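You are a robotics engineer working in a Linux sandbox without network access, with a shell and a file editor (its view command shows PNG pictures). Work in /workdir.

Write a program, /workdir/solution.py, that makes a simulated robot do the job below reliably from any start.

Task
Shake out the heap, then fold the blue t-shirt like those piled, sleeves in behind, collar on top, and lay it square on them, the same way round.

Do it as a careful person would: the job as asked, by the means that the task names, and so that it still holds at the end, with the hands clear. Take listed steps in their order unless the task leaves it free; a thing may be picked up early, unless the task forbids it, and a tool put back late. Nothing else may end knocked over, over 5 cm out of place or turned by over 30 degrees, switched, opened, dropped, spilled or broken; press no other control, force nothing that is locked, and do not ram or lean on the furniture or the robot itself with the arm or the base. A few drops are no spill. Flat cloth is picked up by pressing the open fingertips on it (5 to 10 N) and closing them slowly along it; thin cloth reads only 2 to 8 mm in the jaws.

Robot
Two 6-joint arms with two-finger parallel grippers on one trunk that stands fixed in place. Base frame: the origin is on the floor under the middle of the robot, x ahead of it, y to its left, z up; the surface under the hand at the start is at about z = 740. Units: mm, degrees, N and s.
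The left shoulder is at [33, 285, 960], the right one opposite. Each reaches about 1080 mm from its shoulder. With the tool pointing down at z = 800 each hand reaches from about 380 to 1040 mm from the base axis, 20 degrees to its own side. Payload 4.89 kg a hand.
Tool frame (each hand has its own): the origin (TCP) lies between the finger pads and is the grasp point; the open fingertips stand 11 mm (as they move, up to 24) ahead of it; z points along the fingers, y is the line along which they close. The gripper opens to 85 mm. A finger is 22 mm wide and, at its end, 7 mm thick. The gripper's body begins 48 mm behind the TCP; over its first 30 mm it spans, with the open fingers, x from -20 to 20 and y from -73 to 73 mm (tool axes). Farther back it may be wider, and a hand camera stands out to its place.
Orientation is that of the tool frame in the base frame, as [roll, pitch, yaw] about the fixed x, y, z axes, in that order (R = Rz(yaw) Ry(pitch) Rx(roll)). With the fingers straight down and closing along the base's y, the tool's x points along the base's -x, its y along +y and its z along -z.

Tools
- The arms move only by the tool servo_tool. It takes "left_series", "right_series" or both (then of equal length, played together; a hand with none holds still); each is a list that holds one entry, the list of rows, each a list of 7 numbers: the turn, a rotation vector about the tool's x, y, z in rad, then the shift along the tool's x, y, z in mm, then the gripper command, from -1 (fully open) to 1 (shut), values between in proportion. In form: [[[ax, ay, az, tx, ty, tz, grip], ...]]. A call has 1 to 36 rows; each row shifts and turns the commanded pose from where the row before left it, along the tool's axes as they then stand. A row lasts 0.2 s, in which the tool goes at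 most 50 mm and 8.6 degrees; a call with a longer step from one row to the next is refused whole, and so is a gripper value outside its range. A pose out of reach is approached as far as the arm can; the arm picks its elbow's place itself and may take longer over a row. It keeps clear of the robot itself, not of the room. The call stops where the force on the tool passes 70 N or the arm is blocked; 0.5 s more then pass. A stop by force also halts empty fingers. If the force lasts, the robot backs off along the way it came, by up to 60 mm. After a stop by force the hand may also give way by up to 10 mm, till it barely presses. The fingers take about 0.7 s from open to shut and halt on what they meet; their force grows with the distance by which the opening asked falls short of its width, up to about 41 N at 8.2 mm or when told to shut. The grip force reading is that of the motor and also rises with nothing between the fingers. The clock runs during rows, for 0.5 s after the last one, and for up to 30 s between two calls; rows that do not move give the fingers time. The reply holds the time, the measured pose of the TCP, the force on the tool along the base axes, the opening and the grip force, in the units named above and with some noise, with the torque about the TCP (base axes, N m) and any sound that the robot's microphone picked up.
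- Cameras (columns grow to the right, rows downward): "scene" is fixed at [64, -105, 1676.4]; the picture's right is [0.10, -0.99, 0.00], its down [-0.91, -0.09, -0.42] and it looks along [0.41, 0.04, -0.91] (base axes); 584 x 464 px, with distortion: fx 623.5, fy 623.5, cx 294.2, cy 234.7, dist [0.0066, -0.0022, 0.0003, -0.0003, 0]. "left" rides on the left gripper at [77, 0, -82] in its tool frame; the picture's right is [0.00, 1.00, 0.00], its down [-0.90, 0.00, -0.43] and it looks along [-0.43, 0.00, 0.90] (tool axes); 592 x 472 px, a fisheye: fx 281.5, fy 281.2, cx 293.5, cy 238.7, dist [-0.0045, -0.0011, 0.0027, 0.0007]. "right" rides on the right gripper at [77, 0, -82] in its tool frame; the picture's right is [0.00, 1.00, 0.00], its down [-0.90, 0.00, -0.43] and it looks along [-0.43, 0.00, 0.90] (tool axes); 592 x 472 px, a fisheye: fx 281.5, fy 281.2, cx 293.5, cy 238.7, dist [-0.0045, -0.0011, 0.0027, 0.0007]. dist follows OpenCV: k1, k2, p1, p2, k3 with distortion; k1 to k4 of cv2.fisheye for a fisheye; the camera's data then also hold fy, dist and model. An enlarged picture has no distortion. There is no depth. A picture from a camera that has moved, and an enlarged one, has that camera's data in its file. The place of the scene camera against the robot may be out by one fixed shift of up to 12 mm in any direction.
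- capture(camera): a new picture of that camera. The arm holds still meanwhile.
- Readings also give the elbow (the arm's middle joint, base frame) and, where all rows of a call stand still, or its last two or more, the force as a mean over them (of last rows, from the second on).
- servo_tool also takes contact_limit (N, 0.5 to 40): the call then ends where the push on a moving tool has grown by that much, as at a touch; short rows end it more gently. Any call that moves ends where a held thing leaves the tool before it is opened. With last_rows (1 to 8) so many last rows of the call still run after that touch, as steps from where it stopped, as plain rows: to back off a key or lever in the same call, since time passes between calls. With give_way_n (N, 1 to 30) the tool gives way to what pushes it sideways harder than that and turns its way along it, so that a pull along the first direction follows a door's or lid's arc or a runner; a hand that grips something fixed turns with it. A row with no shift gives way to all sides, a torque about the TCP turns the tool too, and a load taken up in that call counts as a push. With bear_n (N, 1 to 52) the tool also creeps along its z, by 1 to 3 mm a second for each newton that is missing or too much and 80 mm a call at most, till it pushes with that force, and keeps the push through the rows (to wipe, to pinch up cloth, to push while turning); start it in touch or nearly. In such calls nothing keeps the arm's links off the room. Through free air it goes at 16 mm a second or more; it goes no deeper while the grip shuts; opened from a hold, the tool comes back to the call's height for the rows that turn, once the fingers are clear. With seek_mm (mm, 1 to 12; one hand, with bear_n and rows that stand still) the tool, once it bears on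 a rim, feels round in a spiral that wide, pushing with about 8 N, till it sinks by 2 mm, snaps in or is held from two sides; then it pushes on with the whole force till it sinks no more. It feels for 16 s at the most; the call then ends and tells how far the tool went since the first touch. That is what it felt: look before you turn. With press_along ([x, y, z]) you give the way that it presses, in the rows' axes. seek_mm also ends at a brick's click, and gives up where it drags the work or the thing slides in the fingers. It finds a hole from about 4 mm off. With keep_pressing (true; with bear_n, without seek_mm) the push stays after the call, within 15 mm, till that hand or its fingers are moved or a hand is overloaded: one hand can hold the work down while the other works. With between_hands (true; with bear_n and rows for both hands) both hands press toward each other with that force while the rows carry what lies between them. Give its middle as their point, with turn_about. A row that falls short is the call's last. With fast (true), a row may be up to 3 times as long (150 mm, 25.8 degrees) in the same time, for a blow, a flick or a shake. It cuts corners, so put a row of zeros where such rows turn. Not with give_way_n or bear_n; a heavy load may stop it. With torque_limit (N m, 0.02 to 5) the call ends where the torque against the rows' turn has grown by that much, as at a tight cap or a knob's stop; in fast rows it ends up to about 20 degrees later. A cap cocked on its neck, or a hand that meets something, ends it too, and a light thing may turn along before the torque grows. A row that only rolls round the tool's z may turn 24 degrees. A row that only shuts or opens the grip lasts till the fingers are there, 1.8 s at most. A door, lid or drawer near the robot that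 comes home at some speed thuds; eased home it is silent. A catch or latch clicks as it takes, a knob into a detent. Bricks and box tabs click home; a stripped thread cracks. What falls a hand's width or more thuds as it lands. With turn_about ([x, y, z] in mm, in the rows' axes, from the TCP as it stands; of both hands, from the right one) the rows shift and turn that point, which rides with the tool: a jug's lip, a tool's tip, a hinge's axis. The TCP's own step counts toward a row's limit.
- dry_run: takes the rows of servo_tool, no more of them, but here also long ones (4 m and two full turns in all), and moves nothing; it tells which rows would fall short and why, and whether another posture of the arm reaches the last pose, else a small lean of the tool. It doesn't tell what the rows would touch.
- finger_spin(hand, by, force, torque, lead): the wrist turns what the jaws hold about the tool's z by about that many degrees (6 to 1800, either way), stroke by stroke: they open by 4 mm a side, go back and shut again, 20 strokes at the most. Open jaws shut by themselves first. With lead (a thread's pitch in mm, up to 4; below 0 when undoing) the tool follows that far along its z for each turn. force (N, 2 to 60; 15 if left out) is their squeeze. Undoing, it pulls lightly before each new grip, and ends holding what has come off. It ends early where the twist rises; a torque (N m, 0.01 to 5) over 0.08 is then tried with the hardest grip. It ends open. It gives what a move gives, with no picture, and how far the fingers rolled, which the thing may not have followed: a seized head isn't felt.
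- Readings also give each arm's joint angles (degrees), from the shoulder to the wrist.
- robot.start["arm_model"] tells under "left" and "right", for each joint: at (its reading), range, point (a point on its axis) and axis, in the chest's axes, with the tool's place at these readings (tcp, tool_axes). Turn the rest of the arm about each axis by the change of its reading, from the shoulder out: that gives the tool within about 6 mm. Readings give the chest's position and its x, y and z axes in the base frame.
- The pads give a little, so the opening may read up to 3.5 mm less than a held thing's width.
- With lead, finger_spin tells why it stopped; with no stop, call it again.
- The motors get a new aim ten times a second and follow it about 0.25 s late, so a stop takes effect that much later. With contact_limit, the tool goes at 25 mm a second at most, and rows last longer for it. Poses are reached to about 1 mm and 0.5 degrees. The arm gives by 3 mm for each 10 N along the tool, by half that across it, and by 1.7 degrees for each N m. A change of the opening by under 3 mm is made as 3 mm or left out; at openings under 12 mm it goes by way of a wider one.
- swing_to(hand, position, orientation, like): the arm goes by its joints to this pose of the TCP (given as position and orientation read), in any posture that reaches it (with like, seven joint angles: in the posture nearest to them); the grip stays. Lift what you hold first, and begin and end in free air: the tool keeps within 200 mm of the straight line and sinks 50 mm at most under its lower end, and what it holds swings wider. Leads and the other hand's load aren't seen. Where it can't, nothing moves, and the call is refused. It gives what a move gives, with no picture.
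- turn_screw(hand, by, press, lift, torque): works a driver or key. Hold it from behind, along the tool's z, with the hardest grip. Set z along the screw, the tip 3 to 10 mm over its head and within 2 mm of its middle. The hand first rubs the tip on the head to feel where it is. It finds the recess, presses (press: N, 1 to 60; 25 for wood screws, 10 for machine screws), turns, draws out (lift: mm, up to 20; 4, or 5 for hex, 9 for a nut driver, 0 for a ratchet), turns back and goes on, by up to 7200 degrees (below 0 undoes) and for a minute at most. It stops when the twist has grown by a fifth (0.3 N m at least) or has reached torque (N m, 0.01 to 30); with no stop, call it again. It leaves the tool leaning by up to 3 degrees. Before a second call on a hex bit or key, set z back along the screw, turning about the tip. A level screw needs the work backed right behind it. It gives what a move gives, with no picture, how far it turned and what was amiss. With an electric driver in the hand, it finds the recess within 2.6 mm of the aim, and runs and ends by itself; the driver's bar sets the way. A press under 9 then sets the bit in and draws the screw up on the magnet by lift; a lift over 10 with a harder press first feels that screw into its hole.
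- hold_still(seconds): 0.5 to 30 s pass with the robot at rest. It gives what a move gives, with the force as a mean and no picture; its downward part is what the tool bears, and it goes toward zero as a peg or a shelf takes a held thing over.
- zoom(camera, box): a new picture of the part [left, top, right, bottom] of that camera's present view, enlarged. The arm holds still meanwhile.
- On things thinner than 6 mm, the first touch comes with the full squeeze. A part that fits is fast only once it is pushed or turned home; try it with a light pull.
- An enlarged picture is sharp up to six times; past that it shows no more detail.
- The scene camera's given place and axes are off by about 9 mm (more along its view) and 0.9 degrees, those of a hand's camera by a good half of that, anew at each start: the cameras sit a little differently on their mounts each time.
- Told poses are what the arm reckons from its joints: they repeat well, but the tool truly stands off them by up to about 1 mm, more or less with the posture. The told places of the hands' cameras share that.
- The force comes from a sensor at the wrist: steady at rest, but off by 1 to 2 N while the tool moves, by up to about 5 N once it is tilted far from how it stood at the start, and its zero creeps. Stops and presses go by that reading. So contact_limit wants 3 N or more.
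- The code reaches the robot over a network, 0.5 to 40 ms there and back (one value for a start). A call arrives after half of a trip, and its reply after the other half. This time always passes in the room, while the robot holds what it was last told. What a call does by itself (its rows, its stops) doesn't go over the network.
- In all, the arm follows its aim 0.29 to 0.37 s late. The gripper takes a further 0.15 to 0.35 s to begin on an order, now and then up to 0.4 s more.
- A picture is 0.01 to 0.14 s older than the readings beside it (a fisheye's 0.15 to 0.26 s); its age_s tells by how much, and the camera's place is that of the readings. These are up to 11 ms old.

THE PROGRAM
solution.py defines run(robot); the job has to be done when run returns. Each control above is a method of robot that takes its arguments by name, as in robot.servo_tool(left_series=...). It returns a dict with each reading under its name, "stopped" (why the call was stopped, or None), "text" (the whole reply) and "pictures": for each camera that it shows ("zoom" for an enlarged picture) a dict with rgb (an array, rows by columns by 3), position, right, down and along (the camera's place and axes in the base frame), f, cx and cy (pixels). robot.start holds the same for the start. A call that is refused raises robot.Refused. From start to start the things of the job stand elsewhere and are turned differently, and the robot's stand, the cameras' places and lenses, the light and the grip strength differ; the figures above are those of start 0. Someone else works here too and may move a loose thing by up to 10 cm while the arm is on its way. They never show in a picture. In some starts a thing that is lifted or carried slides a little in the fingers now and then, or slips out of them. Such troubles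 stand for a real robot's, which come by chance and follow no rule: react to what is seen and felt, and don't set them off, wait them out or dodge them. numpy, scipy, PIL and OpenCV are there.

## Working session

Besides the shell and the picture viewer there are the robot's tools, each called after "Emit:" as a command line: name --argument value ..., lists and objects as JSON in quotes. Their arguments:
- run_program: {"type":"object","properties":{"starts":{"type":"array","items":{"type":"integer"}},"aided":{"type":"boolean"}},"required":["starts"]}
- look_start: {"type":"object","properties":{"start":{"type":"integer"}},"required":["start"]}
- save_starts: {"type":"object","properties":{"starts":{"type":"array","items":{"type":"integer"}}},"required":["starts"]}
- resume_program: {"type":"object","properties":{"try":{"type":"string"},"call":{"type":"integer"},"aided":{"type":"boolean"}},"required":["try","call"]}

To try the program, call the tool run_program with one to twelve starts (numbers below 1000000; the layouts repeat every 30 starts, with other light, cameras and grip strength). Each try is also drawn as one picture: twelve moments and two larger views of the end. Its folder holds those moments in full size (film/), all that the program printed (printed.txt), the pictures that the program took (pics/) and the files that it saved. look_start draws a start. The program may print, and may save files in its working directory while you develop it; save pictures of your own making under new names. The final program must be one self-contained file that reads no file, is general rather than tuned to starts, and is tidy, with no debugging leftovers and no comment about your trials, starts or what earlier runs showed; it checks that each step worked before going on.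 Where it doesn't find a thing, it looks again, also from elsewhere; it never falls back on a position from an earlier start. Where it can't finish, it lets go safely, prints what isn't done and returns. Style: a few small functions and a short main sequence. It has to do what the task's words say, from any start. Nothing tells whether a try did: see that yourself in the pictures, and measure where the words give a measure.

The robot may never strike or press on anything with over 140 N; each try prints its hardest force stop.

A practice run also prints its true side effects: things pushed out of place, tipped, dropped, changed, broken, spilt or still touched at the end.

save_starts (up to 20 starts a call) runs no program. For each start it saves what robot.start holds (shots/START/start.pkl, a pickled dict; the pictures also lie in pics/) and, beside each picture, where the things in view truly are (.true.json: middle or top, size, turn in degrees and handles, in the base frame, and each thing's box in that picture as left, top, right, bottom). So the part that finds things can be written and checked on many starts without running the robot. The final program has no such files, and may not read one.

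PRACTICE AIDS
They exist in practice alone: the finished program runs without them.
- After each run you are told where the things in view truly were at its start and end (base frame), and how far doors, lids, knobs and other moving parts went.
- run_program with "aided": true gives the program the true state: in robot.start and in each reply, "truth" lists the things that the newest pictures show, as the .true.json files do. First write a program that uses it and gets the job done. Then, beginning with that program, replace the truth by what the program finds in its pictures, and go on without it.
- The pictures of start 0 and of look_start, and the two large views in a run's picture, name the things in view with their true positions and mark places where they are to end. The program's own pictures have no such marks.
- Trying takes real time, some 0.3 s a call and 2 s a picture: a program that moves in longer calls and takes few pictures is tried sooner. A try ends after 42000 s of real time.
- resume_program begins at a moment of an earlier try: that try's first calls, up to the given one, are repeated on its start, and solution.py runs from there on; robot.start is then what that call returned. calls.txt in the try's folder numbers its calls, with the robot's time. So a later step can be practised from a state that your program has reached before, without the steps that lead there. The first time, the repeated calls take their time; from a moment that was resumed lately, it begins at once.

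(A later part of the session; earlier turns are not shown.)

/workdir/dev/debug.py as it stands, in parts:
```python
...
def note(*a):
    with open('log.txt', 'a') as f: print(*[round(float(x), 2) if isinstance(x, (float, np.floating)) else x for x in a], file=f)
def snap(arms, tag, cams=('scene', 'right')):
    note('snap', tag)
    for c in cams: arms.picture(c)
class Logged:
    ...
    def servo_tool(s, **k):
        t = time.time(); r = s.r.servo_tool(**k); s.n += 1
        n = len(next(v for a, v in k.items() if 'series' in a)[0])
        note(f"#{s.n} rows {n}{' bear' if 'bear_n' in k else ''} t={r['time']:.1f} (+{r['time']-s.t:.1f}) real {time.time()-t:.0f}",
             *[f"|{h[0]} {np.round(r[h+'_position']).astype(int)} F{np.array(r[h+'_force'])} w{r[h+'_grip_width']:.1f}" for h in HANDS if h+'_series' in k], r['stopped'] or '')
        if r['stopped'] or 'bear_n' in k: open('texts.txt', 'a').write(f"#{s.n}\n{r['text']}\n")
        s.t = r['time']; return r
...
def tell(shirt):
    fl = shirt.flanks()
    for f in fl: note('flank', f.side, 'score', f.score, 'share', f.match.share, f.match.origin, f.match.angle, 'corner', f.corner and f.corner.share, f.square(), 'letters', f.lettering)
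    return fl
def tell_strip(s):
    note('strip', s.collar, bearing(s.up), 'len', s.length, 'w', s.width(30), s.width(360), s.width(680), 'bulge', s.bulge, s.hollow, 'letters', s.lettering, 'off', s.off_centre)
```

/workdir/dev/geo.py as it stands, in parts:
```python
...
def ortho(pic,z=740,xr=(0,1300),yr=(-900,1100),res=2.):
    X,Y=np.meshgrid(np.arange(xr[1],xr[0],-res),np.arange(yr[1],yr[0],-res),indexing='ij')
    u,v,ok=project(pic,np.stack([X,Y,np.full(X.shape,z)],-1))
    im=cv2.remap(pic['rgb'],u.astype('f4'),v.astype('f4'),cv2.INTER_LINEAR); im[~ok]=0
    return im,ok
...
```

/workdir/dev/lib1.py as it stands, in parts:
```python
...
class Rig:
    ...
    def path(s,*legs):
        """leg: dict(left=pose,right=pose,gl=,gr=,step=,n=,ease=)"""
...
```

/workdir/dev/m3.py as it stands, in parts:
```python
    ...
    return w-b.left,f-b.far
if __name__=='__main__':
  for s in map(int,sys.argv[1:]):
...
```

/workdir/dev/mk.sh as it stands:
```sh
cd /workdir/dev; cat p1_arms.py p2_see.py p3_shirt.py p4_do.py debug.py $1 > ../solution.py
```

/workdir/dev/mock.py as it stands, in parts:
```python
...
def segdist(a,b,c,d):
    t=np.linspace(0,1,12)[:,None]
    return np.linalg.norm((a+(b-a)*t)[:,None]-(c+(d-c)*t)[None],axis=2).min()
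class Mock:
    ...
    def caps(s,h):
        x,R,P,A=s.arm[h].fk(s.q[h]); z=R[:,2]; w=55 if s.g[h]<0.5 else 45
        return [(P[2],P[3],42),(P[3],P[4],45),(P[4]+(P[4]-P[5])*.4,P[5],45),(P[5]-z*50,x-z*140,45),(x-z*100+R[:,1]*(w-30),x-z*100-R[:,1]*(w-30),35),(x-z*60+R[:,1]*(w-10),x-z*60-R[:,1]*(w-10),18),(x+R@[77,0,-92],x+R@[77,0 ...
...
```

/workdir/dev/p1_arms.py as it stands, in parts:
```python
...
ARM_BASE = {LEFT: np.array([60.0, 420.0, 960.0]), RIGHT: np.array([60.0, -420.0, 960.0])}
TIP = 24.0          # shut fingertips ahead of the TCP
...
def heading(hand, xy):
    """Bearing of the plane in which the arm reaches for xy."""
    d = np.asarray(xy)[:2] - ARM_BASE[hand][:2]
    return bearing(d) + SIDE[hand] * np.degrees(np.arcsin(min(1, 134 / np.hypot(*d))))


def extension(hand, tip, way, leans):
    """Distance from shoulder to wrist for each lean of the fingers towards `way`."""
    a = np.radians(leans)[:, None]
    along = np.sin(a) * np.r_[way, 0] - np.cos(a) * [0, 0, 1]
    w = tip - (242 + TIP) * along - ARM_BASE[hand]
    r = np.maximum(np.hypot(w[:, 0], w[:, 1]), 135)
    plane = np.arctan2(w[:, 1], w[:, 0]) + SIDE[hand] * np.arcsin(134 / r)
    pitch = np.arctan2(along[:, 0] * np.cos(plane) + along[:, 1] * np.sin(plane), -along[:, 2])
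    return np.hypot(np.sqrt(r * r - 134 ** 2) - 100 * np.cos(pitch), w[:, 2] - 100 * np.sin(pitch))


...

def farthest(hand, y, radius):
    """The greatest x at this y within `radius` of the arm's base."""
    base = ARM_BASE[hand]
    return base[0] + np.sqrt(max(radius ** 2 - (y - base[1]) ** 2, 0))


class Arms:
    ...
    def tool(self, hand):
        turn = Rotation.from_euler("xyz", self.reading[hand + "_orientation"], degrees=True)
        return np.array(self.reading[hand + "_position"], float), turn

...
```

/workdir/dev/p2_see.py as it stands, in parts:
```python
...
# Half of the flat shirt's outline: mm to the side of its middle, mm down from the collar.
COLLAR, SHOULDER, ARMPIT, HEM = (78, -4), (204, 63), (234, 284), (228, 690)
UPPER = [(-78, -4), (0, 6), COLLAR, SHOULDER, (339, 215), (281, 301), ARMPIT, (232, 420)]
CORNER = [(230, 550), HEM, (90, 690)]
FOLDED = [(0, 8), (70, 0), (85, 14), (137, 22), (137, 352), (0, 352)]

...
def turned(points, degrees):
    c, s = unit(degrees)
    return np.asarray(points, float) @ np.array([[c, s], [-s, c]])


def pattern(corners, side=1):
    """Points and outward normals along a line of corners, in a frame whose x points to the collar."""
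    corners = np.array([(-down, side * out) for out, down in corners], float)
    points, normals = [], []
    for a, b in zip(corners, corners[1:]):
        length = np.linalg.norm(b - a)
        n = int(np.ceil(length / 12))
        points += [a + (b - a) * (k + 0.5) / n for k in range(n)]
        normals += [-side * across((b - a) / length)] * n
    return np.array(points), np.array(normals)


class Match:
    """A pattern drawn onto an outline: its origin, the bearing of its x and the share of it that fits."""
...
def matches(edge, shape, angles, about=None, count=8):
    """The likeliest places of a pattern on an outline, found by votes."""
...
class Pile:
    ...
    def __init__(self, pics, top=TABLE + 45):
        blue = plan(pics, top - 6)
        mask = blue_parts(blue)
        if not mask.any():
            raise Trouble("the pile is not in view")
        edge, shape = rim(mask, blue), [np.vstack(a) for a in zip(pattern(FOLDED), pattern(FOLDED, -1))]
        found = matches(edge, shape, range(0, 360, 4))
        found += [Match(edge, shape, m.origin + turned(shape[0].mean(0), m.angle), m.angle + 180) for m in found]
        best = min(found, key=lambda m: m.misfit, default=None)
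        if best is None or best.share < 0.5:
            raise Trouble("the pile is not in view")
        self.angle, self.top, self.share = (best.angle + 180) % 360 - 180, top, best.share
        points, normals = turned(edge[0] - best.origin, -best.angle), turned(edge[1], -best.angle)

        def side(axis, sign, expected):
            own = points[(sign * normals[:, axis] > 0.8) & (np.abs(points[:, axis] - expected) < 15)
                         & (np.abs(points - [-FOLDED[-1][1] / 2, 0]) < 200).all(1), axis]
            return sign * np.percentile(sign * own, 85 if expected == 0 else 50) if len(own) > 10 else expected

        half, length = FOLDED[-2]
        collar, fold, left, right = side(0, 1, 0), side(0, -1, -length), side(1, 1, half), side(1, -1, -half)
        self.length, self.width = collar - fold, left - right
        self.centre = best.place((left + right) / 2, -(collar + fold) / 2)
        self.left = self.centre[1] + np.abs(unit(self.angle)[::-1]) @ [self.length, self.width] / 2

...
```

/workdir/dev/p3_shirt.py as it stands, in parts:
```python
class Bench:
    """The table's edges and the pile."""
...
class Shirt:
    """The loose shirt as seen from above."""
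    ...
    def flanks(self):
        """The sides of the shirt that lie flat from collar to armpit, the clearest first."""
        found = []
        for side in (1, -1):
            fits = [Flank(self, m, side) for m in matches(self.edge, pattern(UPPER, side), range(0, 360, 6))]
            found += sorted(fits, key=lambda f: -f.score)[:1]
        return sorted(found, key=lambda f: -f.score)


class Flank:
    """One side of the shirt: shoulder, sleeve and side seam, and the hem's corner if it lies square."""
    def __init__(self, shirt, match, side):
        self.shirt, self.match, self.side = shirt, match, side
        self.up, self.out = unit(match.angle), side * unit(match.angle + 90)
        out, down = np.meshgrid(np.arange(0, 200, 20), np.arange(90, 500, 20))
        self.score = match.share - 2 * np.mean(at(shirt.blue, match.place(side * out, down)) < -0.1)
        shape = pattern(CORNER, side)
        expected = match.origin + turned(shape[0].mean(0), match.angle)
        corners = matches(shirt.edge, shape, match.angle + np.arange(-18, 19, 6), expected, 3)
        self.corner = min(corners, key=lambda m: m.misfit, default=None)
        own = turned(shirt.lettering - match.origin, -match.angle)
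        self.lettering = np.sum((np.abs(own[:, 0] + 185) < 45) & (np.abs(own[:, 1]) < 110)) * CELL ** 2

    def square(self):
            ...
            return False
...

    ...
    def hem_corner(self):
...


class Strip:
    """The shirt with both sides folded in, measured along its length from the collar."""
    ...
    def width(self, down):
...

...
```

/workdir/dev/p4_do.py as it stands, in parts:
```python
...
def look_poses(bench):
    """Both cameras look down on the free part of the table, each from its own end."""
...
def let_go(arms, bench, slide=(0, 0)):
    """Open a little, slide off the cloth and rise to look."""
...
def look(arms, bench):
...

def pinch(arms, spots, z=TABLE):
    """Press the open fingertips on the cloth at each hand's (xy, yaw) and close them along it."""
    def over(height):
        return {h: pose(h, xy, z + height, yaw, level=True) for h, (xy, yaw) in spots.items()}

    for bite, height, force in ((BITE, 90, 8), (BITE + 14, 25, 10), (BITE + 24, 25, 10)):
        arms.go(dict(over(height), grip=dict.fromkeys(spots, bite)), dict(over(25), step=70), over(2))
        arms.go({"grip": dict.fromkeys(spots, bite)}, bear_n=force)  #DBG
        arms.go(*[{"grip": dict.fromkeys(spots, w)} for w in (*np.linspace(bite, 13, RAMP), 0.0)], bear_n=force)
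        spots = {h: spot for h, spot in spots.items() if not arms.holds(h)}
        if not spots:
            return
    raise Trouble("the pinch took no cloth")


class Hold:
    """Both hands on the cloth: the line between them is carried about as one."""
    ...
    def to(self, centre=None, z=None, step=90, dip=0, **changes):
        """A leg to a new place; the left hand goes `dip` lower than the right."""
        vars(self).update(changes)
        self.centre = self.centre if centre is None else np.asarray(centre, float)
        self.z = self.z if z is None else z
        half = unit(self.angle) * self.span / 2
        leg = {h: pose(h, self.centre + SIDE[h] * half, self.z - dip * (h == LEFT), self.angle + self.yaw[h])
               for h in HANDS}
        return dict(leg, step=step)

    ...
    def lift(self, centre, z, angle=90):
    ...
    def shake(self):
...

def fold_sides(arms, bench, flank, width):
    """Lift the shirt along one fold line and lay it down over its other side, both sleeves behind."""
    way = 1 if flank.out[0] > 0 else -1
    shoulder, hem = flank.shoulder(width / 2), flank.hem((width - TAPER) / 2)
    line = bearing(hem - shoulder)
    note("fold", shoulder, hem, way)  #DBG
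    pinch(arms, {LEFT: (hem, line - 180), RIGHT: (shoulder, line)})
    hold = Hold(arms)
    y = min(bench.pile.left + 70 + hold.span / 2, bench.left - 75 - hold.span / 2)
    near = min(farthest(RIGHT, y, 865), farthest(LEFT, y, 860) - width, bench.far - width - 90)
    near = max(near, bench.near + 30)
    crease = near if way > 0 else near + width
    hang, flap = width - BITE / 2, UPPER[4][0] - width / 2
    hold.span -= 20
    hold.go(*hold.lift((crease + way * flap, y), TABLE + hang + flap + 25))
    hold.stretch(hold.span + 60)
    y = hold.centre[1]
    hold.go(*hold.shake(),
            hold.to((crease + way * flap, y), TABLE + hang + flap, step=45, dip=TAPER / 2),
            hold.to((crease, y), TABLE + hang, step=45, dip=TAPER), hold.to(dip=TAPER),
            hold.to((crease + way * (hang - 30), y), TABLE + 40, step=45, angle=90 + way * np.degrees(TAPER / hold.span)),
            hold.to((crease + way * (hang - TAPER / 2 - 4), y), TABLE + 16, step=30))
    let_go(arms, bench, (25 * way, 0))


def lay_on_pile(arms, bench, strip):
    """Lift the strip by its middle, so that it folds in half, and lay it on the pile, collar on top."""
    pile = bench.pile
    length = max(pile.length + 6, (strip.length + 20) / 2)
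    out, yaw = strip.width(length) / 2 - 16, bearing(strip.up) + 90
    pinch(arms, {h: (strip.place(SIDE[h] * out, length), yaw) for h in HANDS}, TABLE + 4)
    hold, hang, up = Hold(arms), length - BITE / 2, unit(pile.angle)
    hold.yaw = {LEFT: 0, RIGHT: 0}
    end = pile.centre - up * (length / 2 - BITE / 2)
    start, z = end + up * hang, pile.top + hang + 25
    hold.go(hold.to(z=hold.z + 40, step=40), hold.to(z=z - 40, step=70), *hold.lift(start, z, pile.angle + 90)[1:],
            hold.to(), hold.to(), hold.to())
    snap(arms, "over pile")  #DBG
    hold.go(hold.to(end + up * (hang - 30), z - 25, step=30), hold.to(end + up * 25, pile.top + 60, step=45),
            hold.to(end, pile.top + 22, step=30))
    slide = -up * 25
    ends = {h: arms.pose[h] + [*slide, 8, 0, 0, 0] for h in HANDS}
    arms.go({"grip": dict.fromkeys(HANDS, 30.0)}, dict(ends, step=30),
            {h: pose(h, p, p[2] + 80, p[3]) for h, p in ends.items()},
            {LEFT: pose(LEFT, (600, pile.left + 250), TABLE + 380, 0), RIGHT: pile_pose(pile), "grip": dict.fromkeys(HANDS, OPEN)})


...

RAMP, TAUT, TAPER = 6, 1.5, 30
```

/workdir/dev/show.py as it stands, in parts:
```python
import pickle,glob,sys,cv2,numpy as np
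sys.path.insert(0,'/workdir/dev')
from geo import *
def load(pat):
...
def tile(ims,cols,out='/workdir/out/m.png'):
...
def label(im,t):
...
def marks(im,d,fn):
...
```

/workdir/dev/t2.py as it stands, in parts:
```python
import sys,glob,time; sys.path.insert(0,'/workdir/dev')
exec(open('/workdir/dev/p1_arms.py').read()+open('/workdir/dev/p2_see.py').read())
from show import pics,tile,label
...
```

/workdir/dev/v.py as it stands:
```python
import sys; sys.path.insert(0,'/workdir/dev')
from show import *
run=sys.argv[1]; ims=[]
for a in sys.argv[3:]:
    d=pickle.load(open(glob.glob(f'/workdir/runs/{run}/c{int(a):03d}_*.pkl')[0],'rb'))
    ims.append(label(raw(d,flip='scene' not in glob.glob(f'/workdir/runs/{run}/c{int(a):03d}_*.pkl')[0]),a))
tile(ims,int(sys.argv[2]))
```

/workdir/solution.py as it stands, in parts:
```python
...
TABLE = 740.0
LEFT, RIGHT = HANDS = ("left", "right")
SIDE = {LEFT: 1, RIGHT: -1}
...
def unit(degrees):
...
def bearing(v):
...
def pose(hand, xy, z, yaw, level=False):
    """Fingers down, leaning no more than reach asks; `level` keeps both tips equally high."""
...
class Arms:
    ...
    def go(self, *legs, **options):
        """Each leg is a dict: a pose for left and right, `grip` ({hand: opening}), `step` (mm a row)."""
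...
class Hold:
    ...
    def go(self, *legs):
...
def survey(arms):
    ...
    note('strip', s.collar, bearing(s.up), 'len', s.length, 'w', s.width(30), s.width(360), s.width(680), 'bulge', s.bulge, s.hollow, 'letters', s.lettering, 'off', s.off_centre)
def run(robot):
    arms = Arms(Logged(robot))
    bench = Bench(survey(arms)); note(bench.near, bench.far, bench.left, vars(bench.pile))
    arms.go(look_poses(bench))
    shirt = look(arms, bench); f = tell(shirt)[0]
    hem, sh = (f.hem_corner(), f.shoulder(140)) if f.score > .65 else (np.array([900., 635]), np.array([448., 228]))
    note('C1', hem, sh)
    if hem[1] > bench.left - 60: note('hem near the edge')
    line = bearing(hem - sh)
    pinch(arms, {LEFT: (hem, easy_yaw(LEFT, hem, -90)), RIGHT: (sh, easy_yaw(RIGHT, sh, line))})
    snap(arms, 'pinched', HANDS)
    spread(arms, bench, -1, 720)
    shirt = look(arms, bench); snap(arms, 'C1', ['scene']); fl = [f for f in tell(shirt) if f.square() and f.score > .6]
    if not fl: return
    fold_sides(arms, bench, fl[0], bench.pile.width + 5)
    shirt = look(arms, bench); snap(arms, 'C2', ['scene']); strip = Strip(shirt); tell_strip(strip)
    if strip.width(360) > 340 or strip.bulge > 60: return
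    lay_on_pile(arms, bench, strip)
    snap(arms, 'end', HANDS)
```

View /workdir/out/m.png

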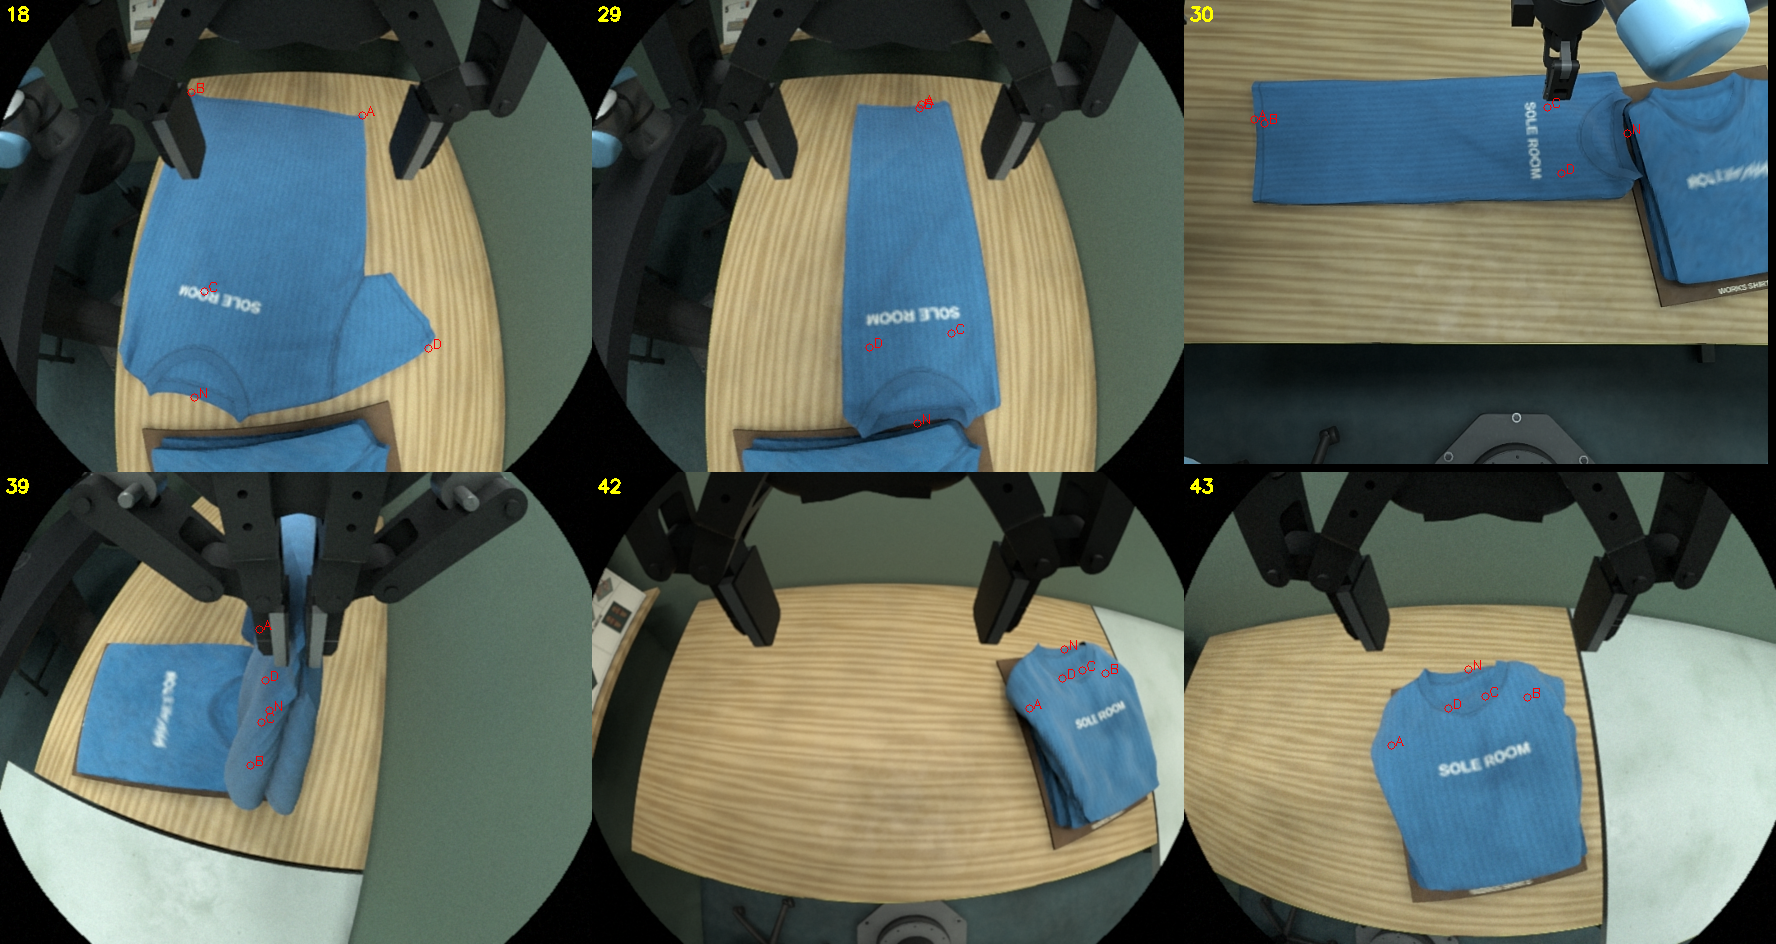

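```bash
cd /workdir; cat > dev/tv.py <<'E'
# top view from hand pictures with a 50 mm grid:  tv.py run cols x0,x1,y0,y1,z n1+n2 ...
import sys; sys.path.insert(0,'/workdir/dev')
from show import *
def topview(run,ns,xr,yr,z,res=1.25):
    acc=0;W=0
    for n in ns:
        d=pickle.load(open(glob.glob(f'/workdir/runs/{run}/c{int(n):03d}_*.pkl')[0],'rb'))
        im,ok=ortho(d['pic'],z,xr,yr,res)
        X=xr[1]-np.arange(im.shape[0])*res; Y=yr[1]-np.arange(im.shape[1])*res; p=d['pic']['position']
        w=ok*(((X[:,None]-p[0])**2+(Y[None]-p[1])**2+(p[2]-z)**2)/500**2)**-12*np.where(im.max(2)<45,1e-6,1)+1e-30
        acc=acc+im[:,:,::-1]*w[...,None];W=W+w
        if d.get('truth'): T=d
    im=np.ascontiguousarray((acc/W[...,None]).astype('u1'))
    fn=lambda p:((yr[1]-p[1])/res,(xr[1]-p[0])/res)
    for x in range(-(-xr[0]//100)*100,xr[1],100):
        cv2.putText(im,str(x),(0,int((xr[1]-x)/res)),0,.35,(255,255,255),1)
        for y in range(-(-yr[0]//100)*100,yr[1],100):
            u,v=fn((x,y)); cv2.drawMarker(im,(int(u),int(v)),(255,255,255),0,5); cv2.putText(im,str(y),(int(u)-10,im.shape[0]-3),0,.35,(255,255,255),1)
    return label(marks(im,T,fn) if 'T' in dir() else im,ns[-1])
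if __name__=='__main__':
    b=list(map(int,sys.argv[3].split(',')))
    tile([topview(sys.argv[1],a.split('+'),b[:2],b[2:4],b[4]) for a in sys.argv[4:]],int(sys.argv[2]))
E
python dev/tv.py 012_start5 2 380,1000,-220,640,745 17+18 28+29
```

```text
(no output)
```

View /workdir/out/m.png

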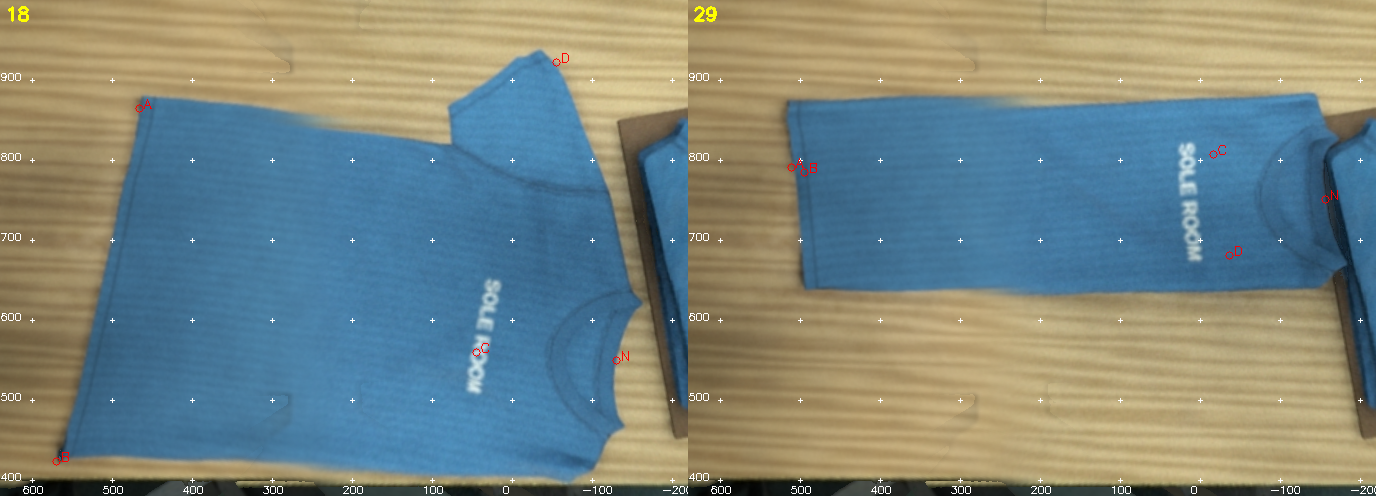

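```bash
cd /workdir; cat dev/kin.py | head -40; cat > dev/m4.py <<'E'
import sys,os; sys.path[:0]=['/workdir','/workdir/dev']; os.chdir('/tmp')
import solution as S, numpy as np
from mock import Mock,segdist
def gap(m):
    L,R=m.caps('left'),m.caps('right')
    return min((round(segdist(a,b,c,e)-w-v),j,k) for j,(a,b,w) in enumerate(L) for k,(c,e,v) in enumerate(R))
def test(l,r):
    m=Mock(5); a=S.Arms(m); S.survey(a); a.go({'left':l,'right':r,'grip':{'left':50,'right':50}}); return gap(m)
if __name__=='__main__':
    P=lambda *a:np.array(a,float)
    print('blocked',test(P(858,202,832,0,0,0),P(657,182,860,10,0,0)))
    print('ok',test(P(861,202,744,0,0,0),P(653,202,744,0,0,0)))
    print('lifted',test(P(861,202,1090,0,0,0),P(653,202,1090,0,0,0)))
    for c in((680,200),(520,50),(520,200),(750,350)):
      for ang in(0,20,30):
        u=S.unit(ang); row=[]
        for lean in(0,12):
          for z in(744,830):
            row.append(test(P(*(c+80*u),z,ang-180,*(-lean*u)),P(*(c-80*u),z,ang,*(lean*u))))
            row.append(test(P(*(c+80*u),z,ang,*(-lean*u)),P(*(c-80*u),z,ang,*(lean*u))))
        print(c,ang,row)
E
python dev/m4.py | grep -v '!!!'
```

```text
import numpy as np
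from scipy.spatial.transform import Rotation as Rot
class Arm:
    def __init__(s,m,chest=(0,0,960)):
        k=[0,1,3,4,5,6]
        s.at=np.radians(np.array(m['at'])[k]); s.rng=np.radians(np.array(m['range'])[k])
        s.pt=np.array(m['point'])[k]+chest; s.ax=np.array(m['axis'])[k]; s.ax/=np.linalg.norm(s.ax,axis=1)[:,None]
        s.tcp=np.array(m['tcp'])+chest; s.R=Rot.from_matrix(np.array(m['tool_axes']).T).as_matrix()
    def fk(s,q):
        R=np.eye(3);t=np.zeros(3);P=[];A=[]
        for i in range(6):
            P.append(R@s.pt[i]+t);A.append(R@s.ax[i])
            r=Rot.from_rotvec(s.ax[i]*(q[i]-s.at[i])).as_matrix()
            t=t+R@(s.pt[i]-r@s.pt[i]);R=R@r
        return R@s.tcp+t,R@s.R,np.array(P),np.array(A)
    def ik(s,p,R,q,it=40):
        q=q.copy()
        for _ in range(it):
            x,Q,P,A=s.fk(q)
            e=np.r_[p-x,300*Rot.from_matrix(R@Q.T).as_rotvec()]
            if np.abs(e).max()<.2:break
            J=np.vstack([np.cross(A,x-P).T,300*A.T])
            d=np.linalg.solve(J.T@J+100*np.eye(6),J.T@e); d*=min(1,.3/np.abs(d).max())
            q=np.clip(q+d,s.rng[:,0],s.rng[:,1])
        return q,np.abs(e).max(),P
blocked (4, 2, 3)
ok (23, 2, 3)
lifted (94, 6, 1)
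(680, 200) 0 [(-11, 2, 3), (-11, 2, 3), (-11, 2, 3), (-11, 2, 3), (85, 2, 3), (78, 6, 4), (85, 2, 3), (78, 6, 4)]
(680, 200) 20 [(5, 1, 3), (5, 1, 3), (5, 1, 3), (5, 1, 3), (96, 2, 3), (78, 6, 4), (96, 2, 3), (78, 6, 4)]
(680, 200) 30 [(17, 1, 3), (17, 1, 3), (17, 1, 3), (17, 1, 3), (105, 1, 3), (78, 6, 4), (105, 1, 3), (78, 6, 4)]
(520, 50) 0 [(2, 1, 3), (3, 1, 3), (2, 1, 3), (3, 1, 3), (94, 2, 3), (78, 6, 4), (94, 2, 3), (78, 6, 4)]
(520, 50) 20 [(26, 2, 3), (25, 6, 3), (26, 2, 3), (25, 6, 3), (112, 1, 3), (78, 6, 4), (112, 1, 3), (78, 6, 4)]
(520, 50) 30 [(38, 2, 3), (25, 6, 3), (38, 2, 3), (25, 6, 3), (123, 2, 3), (78, 6, 4), (123, 2, 3), (78, 6, 4)]
(520, 200) 0 [(-10, 2, 3), (-10, 2, 3), (-10, 2, 3), (-10, 2, 3), (86, 2, 3), (78, 6, 4), (86, 2, 3), (78, 6, 4)]
(520, 200) 20 [(7, 1, 3), (7, 1, 3), (7, 1, 3), (7, 1, 3), (97, 2, 3), (78, 6, 4), (97, 2, 3), (78, 6, 4)]
(520, 200) 30 [(18, 2, 3), (18, 2, 3), (18, 2, 3), (18, 2, 3), (106, 1, 3), (78, 6, 4), (106, 1, 3), (78, 6, 4)]
(750, 350) 0 [(175, 2, 2), (171, 6, 1), (226, 2, 2), (175, 6, 2), (149, 2, 3), (111, 6, 3), (176, 0, 2), (159, 6, 3)]
(750, 350) 20 [(158, 2, 2), (124, 6, 3), (170, 2, 2), (157, 6, 1), (88, 2, 3), (78, 6, 4), (88, 2, 3), (78, 6, 4)]
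(750, 350) 30 [(143, 2, 2), (88, 6, 3), (165, 2, 2), (138, 6, 3), (94, 2, 3), (78, 6, 4), (94, 2, 3), (78, 6, 4)]
```

```bash
cd /workdir; python - <<'E'
s=open('dev/p2_see.py').read()
a=s.index("COLLAR, SHOULDER"); b=s.index("FOLDED = ")
s=s[:a]+'''COLLAR, SHOULDER, ARMPIT, HEM = (80, 0), (207, 66), (234, 275), (230, 677)
BODY = [[(-80, 0), (-40, 20), (40, 20), COLLAR, SHOULDER], [(234, 295), (232, 480)]]
SLEEVES = [[SHOULDER, (368, 177), (283, 280), ARMPIT]], [[SHOULDER, (339, 219), (281, 305), (234, 288)]]
CORNER = [[(231, 540), HEM, (90, 677)]]
'''+s[b:]
s=s.replace('''def pattern(corners, side=1):
    """Points and outward normals along a line of corners, in a frame whose x points to the collar."""
    corners = np.array([(-down, side * out) for out, down in corners], float)
    points, normals = [], []
    for a, b in zip(corners, corners[1:]):
''','''def pattern(lines, side=1):
    """Points and outward normals along lines of corners, in a frame whose x points to the collar."""
    lines = [np.array([(-down, side * out) for out, down in line], float) for line in lines]
    points, normals = [], []
    for a, b in (pair for line in lines for pair in zip(line, line[1:])):
''').replace("zip(pattern(FOLDED), pattern(FOLDED, -1))","zip(pattern([FOLDED]), pattern([FOLDED], -1))")
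open('dev/p2_see.py','w').write(s)
s=open('dev/p3_shirt.py').read()
s=s.replace('''            fits = [Flank(self, m, side) for m in matches(self.edge, pattern(UPPER, side), range(0, 360, 6))]
''','''            shapes = [pattern(BODY + sleeve, side) for sleeve in SLEEVES]
            fits = [Flank(self, m, side) for s in shapes for m in matches(self.edge, s, range(0, 360, 6), count=5)]
''').replace('''        self.shirt, self.match, self.side = shirt, match, side
        self.up''','''        self.shirt, self.side, share, body = shirt, side, match.share, pattern(BODY, side)
        self.match = match = Match(shirt.edge, body, match.origin + turned(body[0].mean(0), match.angle), match.angle)
        self.up''').replace("self.score = match.share - 2 *","self.score = (share + match.share) / 2 - 2 *")
open('dev/p3_shirt.py','w').write(s)
s=open('dev/p4_do.py').read()
s=s.replace('''def pinch(arms''','''def splayed(poses):
    """Hands that work close together lean their wrists apart."""
    if len(poses) < 2:
        return poses
    gap = (poses[LEFT] - poses[RIGHT])[:2]
    lean = unit(bearing(gap)) * np.clip((260 - np.linalg.norm(gap)) / 12, 0, 12)
    return {h: p - SIDE[h] * np.r_[0, 0, 0, 0, lean] for h, p in poses.items()}


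def pinch(arms''')
s=s.replace("return {h: pose(h, xy, z + height, yaw, level=True) for h, (xy, yaw) in spots.items()}","return splayed({h: pose(h, xy, z + height, yaw, level=True) for h, (xy, yaw) in spots.items()})")
s=s.replace('''        arms.go({"grip": dict.fromkeys(spots, bite)}, bear_n=force)  #DBG\n''','')
s=s.replace("return dict(leg, step=step)","return dict(splayed(leg), step=step)")
a=s.index("def fold_sides"); b=s.index("def lay_on_pile")
s=s[:a]+'''def fold_sides(arms, bench, flank, width):
    """Lift the shirt along one fold line and lay it down over its other side, both sleeves behind."""
    way = 1 if flank.out[0] > 0 else -1
    shoulder, hem = flank.shoulder(width / 2), flank.hem((width - TAPER) / 2)
    line = bearing(hem - shoulder)
    note("fold", shoulder, hem, way)  #DBG
    pinch(arms, {LEFT: (hem, line - 180), RIGHT: (shoulder, line)})
    hold = Hold(arms)
    span = hold.span + 15
    y = min(bench.pile.left + 95 + span / 2, bench.left - 75 - span / 2)
    near = max(bench.near + 70, 430)
    crease = near if way > 0 else near + width
    hang, flap = width + 8, SLEEVES[0][0][1][0] - width / 2
    hold.go(*hold.lift((crease + way * flap, y), TABLE + hang + flap + 15), hold.to(span=span), *hold.shake(),
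            hold.to((crease + way * flap, y), TABLE + hang + flap, step=45, dip=TAPER / 2),
            hold.to((crease, y), TABLE + hang, step=45, dip=TAPER), hold.to(dip=TAPER),
            hold.to((crease + way * (hang - 38), y), TABLE + 40, step=45, angle=90 + way * np.degrees(TAPER / span)),
            hold.to((crease + way * (hang - TAPER / 2 - 12), y), TABLE + 16, step=30))
    let_go(arms, bench, (25 * way, 0))


'''+s[b:]
s=s.replace("out, yaw = strip.width(length) / 2 - 16, bearing","out, yaw = strip.width(length) / 2 - INSET, bearing")
s=s.replace("RAMP, TAUT, TAPER = 6, 1.5, 30","RAMP, TAUT, TAPER, INSET = 6, 1.5, 20, 60")
s=s.replace("hold.to(z=z - 40, step=70), *hold.lift(start, z, pile.angle + 90)[1:],\n            hold.to(), hold.to(), hold.to())","hold.to(z=z - 40, step=70))\n    hold.go(*hold.lift(start, z, pile.angle + 90)[1:], hold.to(), hold.to(), hold.to())")
s=s.replace('''snap(arms, "over pile")''','''snap(arms, "over pile", ("scene", LEFT, RIGHT))''')
open('dev/p4_do.py','w').write(s)
s=open('dev/debug.py').read()
s=s.replace("if r['stopped'] or 'bear_n' in k: open","if True: open")
open('dev/debug.py','w').write(s)
open('dev/e5.py','w').write('''def run(robot):
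    arms = Arms(Logged(robot))
    bench = Bench(survey(arms)); note(bench.near, bench.far, bench.left, bench.pile.centre, bench.pile.angle)
    arms.go(look_poses(bench))
    shirt = look(arms, bench); fl = [f for f in tell(shirt) if f.square() and f.score > .6]
    if fl:
        fold_sides(arms, bench, fl[0], bench.pile.width + 3)
        shirt = look(arms, bench); snap(arms, 'C2', ['scene'])
    strip = Strip(shirt); tell_strip(strip)
    if strip.width(360) > 340 or strip.bulge > 60: return
    lay_on_pile(arms, bench, strip)
    snap(arms, 'end', HANDS)
''')
E
sh dev/mk.sh e5.py; python dev/m3.py 5 4 15 2>&1 | tail; cat > dev/t5.py <<'E'
import sys,os,glob,pickle; sys.path[:0]=['/workdir','/workdir/dev']; os.chdir('/tmp')
import solution as S, numpy as np
S.note=lambda *a:print(*[round(float(x),2) if isinstance(x,(float,np.floating)) else x for x in a])
def P(run,*ns): return [pickle.load(open(glob.glob(f'/workdir/runs/{run}/c{n:03d}_*.pkl')[0],'rb'))['pic'] for n in ns]
if __name__=='__main__':
    b=S.Bench(P('012_start5',2,3))
    for ns in((5,6),(17,18)):
        f=S.tell(S.Shirt(P('012_start5',*ns),b))[0]; print(f.shoulder(141), f.hem(131), f.hem_corner())
E
python dev/t5.py
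```

```text
== 5 390.0 1102.0 674.0 -146
   !!! ['lay_on_pile'] {'left reach': (5, 95, [834.0, 234.0, 1124.0], [4.0, 65.0, 2.0, 46.0, 89.0, 4.0])}
== 4 496.0 1188.0 748.0 -37
== 15 238.0 890.0 470.0 -375
   !!! ['lay_on_pile'] {'left reach': (5, 29, [734.0, 9.0, 1127.0], [21.0, 60.0, 2.0, 52.0, 87.0, 20.0])}
flank -1 score 0.95 share 0.95 [500.4  60. ] 220.55 corner 0.75 False letters 2476.0
flank 1 score 0.3 share 0.37 [482.  516.9] 145.61 corner 0.71 False letters 0.0
[447.5 200.3] [912.7 538.7] [910. 638.]
flank 1 score 0.93 share 0.91 [ 542.1 -148.6] 260.23 corner 1.0 True letters 2668.0
flank -1 score 0.6 share 0.77 [ 552.5 -155.1] 256.67 corner 1.0 True letters 2668.0
[ 690.6 -117.4] [785.2 461.4] [866. 452.]
```

```bash
cd /workdir; python - <<'E'
s=open('dev/p1_arms.py').read()
a=s.index("def extension("); b=s.index("def farthest(")
s=s[:a]+'''def extension(hand, tip, leans):
    """Distance from shoulder to wrist for each lean of the fingers."""
    along = Rotation.from_rotvec(np.c_[leans[:, 1], -leans[:, 0], 0 * leans[:, 0]], degrees=True).apply([0, 0, -1])
    w = tip - (242 + TIP) * along - ARM_BASE[hand]
    r = np.maximum(np.hypot(w[:, 0], w[:, 1]), 135)
    plane = np.arctan2(w[:, 1], w[:, 0]) + SIDE[hand] * np.arcsin(134 / r)
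    pitch = np.arctan2(along[:, 0] * np.cos(plane) + along[:, 1] * np.sin(plane), -along[:, 2])
    return np.hypot(np.sqrt(r * r - 134 ** 2) - 100 * np.cos(pitch), w[:, 2] - 100 * np.sin(pitch))


def pose(hand, xy, z, yaw, level=False, lean=(0, 0)):
    """Fingers down, leaning no more than reach asks; `level` keeps both tips equally high."""
    tip = np.array([xy[0], xy[1], z], float)
    plane = heading(hand, tip)
    yaw = np.clip(yaw, plane - 160, plane + 160)
    more = np.arange(-34.0, 35) if level else np.arange(-30.0, 100)
    leans = lean + more[:, None] * unit(yaw if level else plane)
    reach = extension(hand, tip, leans)
    strain = np.maximum(reach - 785, 0) + np.maximum(270 - reach, 0)
    return np.r_[tip, yaw, leans[np.argmin(strain + 0.3 * np.abs(more))]]


def poses(places, level=False):
    """A pose for each hand's (xy, z, yaw); hands that work close together lean their wrists apart."""
    gap = places[LEFT][0] - places[RIGHT][0] if len(places) == 2 else np.array([0, 999])
    lean = unit(bearing(gap)) * np.clip((260 - np.linalg.norm(gap)) / 12, 0, 12)
    return {h: pose(h, *place, level, -SIDE[h] * lean) for h, place in places.items()}


'''+s[b:]
open('dev/p1_arms.py','w').write(s)
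s=open('dev/p4_do.py').read()
a=s.index("def splayed("); b=s.index("def pinch(")
s=s[:a]+s[b:]
s=s.replace("return splayed({h: pose(h, xy, z + height, yaw, level=True) for h, (xy, yaw) in spots.items()})","return poses({h: (xy, z + height, yaw) for h, (xy, yaw) in spots.items()}, level=True)")
s=s.replace('''        leg = {h: pose(h, self.centre + SIDE[h] * half, self.z - dip * (h == LEFT), self.angle + self.yaw[h])
               for h in HANDS}
        return dict(splayed(leg), step=step)''','''        places = {h: (self.centre + SIDE[h] * half, self.z - dip * (h == LEFT), self.angle + self.yaw[h]) for h in HANDS}
        return dict(poses(places), step=step)''')
open('dev/p4_do.py','w').write(s)
E
sh dev/mk.sh e5.py; python dev/m3.py 5 4 15 2>&1 | tail
```

```text
    ~~~~~~~^^^^^^^^^^^^^^^^^^^^^^^^^^^^^^^^^^^^^^^^^^^^^^^^^^^^^^^^^^^^^^^^^^^^^^^^^^^^^^^^^^^^^^^^^^^^^^^^^^^^^^^^^^^^^^^^^^^
  File "/workdir/solution.py", line 492, in pinch
    arms.go(dict(over(height), grip=dict.fromkeys(spots, bite)), dict(over(25), step=70), over(2))
                 ~~~~^^^^^^^^
  File "/workdir/solution.py", line 489, in over
    return poses({h: (xy, z + height, yaw) for h, (xy, yaw) in spots.items()}, level=True)
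  File "/workdir/solution.py", line 72, in poses
    gap = places[LEFT][0] - places[RIGHT][0] if len(places) == 2 else np.array([0, 999])
          ~~~~~~~~~~~~~~~~^~~~~~~~~~~~~~~~~~
TypeError: unsupported operand type(s) for -: 'tuple' and 'tuple'
```

```bash
cd /workdir; sed -i 's/gap = places\[LEFT\]\[0\] - places\[RIGHT\]\[0\] if/gap = np.subtract(places[LEFT][0], places[RIGHT][0]) if/' dev/p1_arms.py; sh dev/mk.sh e5.py; python dev/m3.py 5 4 15 2>&1 | tail
```

```text
== 5 390.0 1102.0 674.0 -146
== 4 496.0 1188.0 748.0 -37
== 15 238.0 890.0 470.0 -375
```

Emit:
resume_program --try "012_start5" --call 46 --aided true

```text
start 5: the program ran to its end; ended at 125 s after 24 calls; force stops 0; side effects: none; picture: runs/013_start5/film.png
truly, at the start (base frame, mm): blue works t-shirt middle [662.0, 38.0, 786.0], its own corners (two of the hem, then the upper outer ends) [[756.0, -13.0, 742.0], [726.0, 8.0, 741.0], [762.0, 69.0, 770.0], [760.0, 55.0, 744.0]], the middle of its top edge [606.0, 65.0, 819.0], 12% lying open; folded blue t-shirt middle [685.0, -319.0, 777.0], turned -79.0 degrees; folded blue t-shirt middle [698.0, -305.0, 757.0], turned -81.0 degrees; shirt board middle [680.0, -316.0, 744.0], turned -80.0 degrees
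truly, at the end (base frame, mm): blue works t-shirt middle [669.0, -330.0, 799.0], its own corners (two of the hem, then the upper outer ends) [[801.0, -229.0, 797.0], [824.0, -351.0, 792.0], [771.0, -298.0, 793.0], [772.0, -306.0, 807.0]], the middle of its top edge [831.0, -300.0, 789.0], 28% lying open; folded blue t-shirt middle [685.0, -319.0, 777.0], turned -79.0 degrees; folded blue t-shirt middle [698.0, -305.0, 757.0], turned -81.0 degrees; shirt board middle [680.0, -316.0, 744.0], turned -80.0 degrees
```

```bash
cd /workdir; d=$(ls -d runs/* | tail -1); echo $d; cat $d/log.txt | cut -c1-220 | tail -n +7
```

```text
runs/013_start5
#6 cap right [[865, 466, 742], [423, 570, 751], [559, 45, 751], [922, -55, 751]] [549.0, -131.0, 742.0] 0.83
flank 1 score 0.95 share 0.93 [ 545.  -144.7] 260.1 corner 1.0 True letters 2668.0
flank -1 score 0.58 share 0.74 [ 553.2 -151. ] 256.68 corner 1.0 True letters 2668.0
fold [ 693.5 -113.7] [786.1 463.5] 1
#7 rows 6 t=77.4 (+2.2) real 9 |l [786 463 767] F[ 0.  -0.4  1.4] w50.0 |r [ 693 -113  766] F[0.  0.1 1.1] w50.3 
#8 rows 7 bear t=91.0 (+13.6) real 332 |l [786 463 767] F[-2.2 -1.   8. ] w4.4 |r [ 694 -114  766] F[0.8 1.7 8. ] w3.7 
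#9 rows 34 t=98.5 (+7.5) real 275 |l [717 536 777] F[-0.5 -0.5  0.9] w4.4 |r [737 -64 775] F[-0.2  0.   0.8] w3.7 
#10 rows 6 t=101.5 (+3.0) real 83 |l [ 702  457 1104] F[-0.5 -0.2  0.7] w84.7 |r [ 705   12 1103] F[-0.1  0.3  0.1] w85.3 
#11 cap left
#12 cap right [[662, 557, 742], [595, 551, 742], [661, 17, 741], [543, -2, 745]] [619.0, -107.0, 742.0] 0.48
snap C2
#13 cap scene
strip [ 599.  -126.9] -89.94 len 676.98 w 254.61 252.04 249.55 bulge 24.87 11.91 letters 2712.0 off -1.83
#14 rows 7 t=103.7 (+2.2) real 20 |l [668 227 769] F[0.5 0.3 0.9] w50.0 |r [528 226 770] F[0.  0.2 1. ] w50.0 
#15 rows 7 bear t=112.3 (+8.6) real 311 |l [668 227 769] F[-1.4  0.6  8. ] w7.1 |r [530 227 769] F[-0.4  1.5  8.4] w6.1 
#16 rows 6 t=114.1 (+1.8) real 60 |l [ 670  227 1117] F[ 0.1  0.  -0.1] w6.5 |r [ 529  225 1118] F[ 0.8  0.2 -1.4] w4.8 
#17 rows 12 t=117.7 (+3.6) real 102 |l [ 821 -218 1153] F[-3.3 -0.7  1.2] w5.1 |r [ 855 -364 1158] F[ 0.6  0.2 -1.1] w4.8 
snap over pile
#18 cap scene
#19 cap left
#20 cap right [[833, -224, 809], [853, -337, 818], [848, -289, 871], [875, -299, 883]] [873.0, -285.0, 817.0] 0.07
#21 rows 13 t=121.0 (+3.3) real 86 |l [ 511 -280  831] F[ 0.  -0.2  1.9] w5.1 |r [ 535 -422  831] F[1.5 0.7 0.8] w4.8 
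#22 rows 9 t=124.8 (+3.8) real 44 |l [ 599   90 1145] F[-0.2  0.4  0. ] w85.3 |r [ 663 -326 1143] F[0.3 0.3 0.4] w85.3 
snap end
#23 cap left
#24 cap right [[801, -229, 797], [824, -351, 792], [771, -298, 793], [772, -306, 807]] [831.0, -300.0, 789.0] 0.28
```

```bash
cd /workdir; python dev/v.py 013_start5 3 12 13 19 20 23 24
```

```text
(no output)
```

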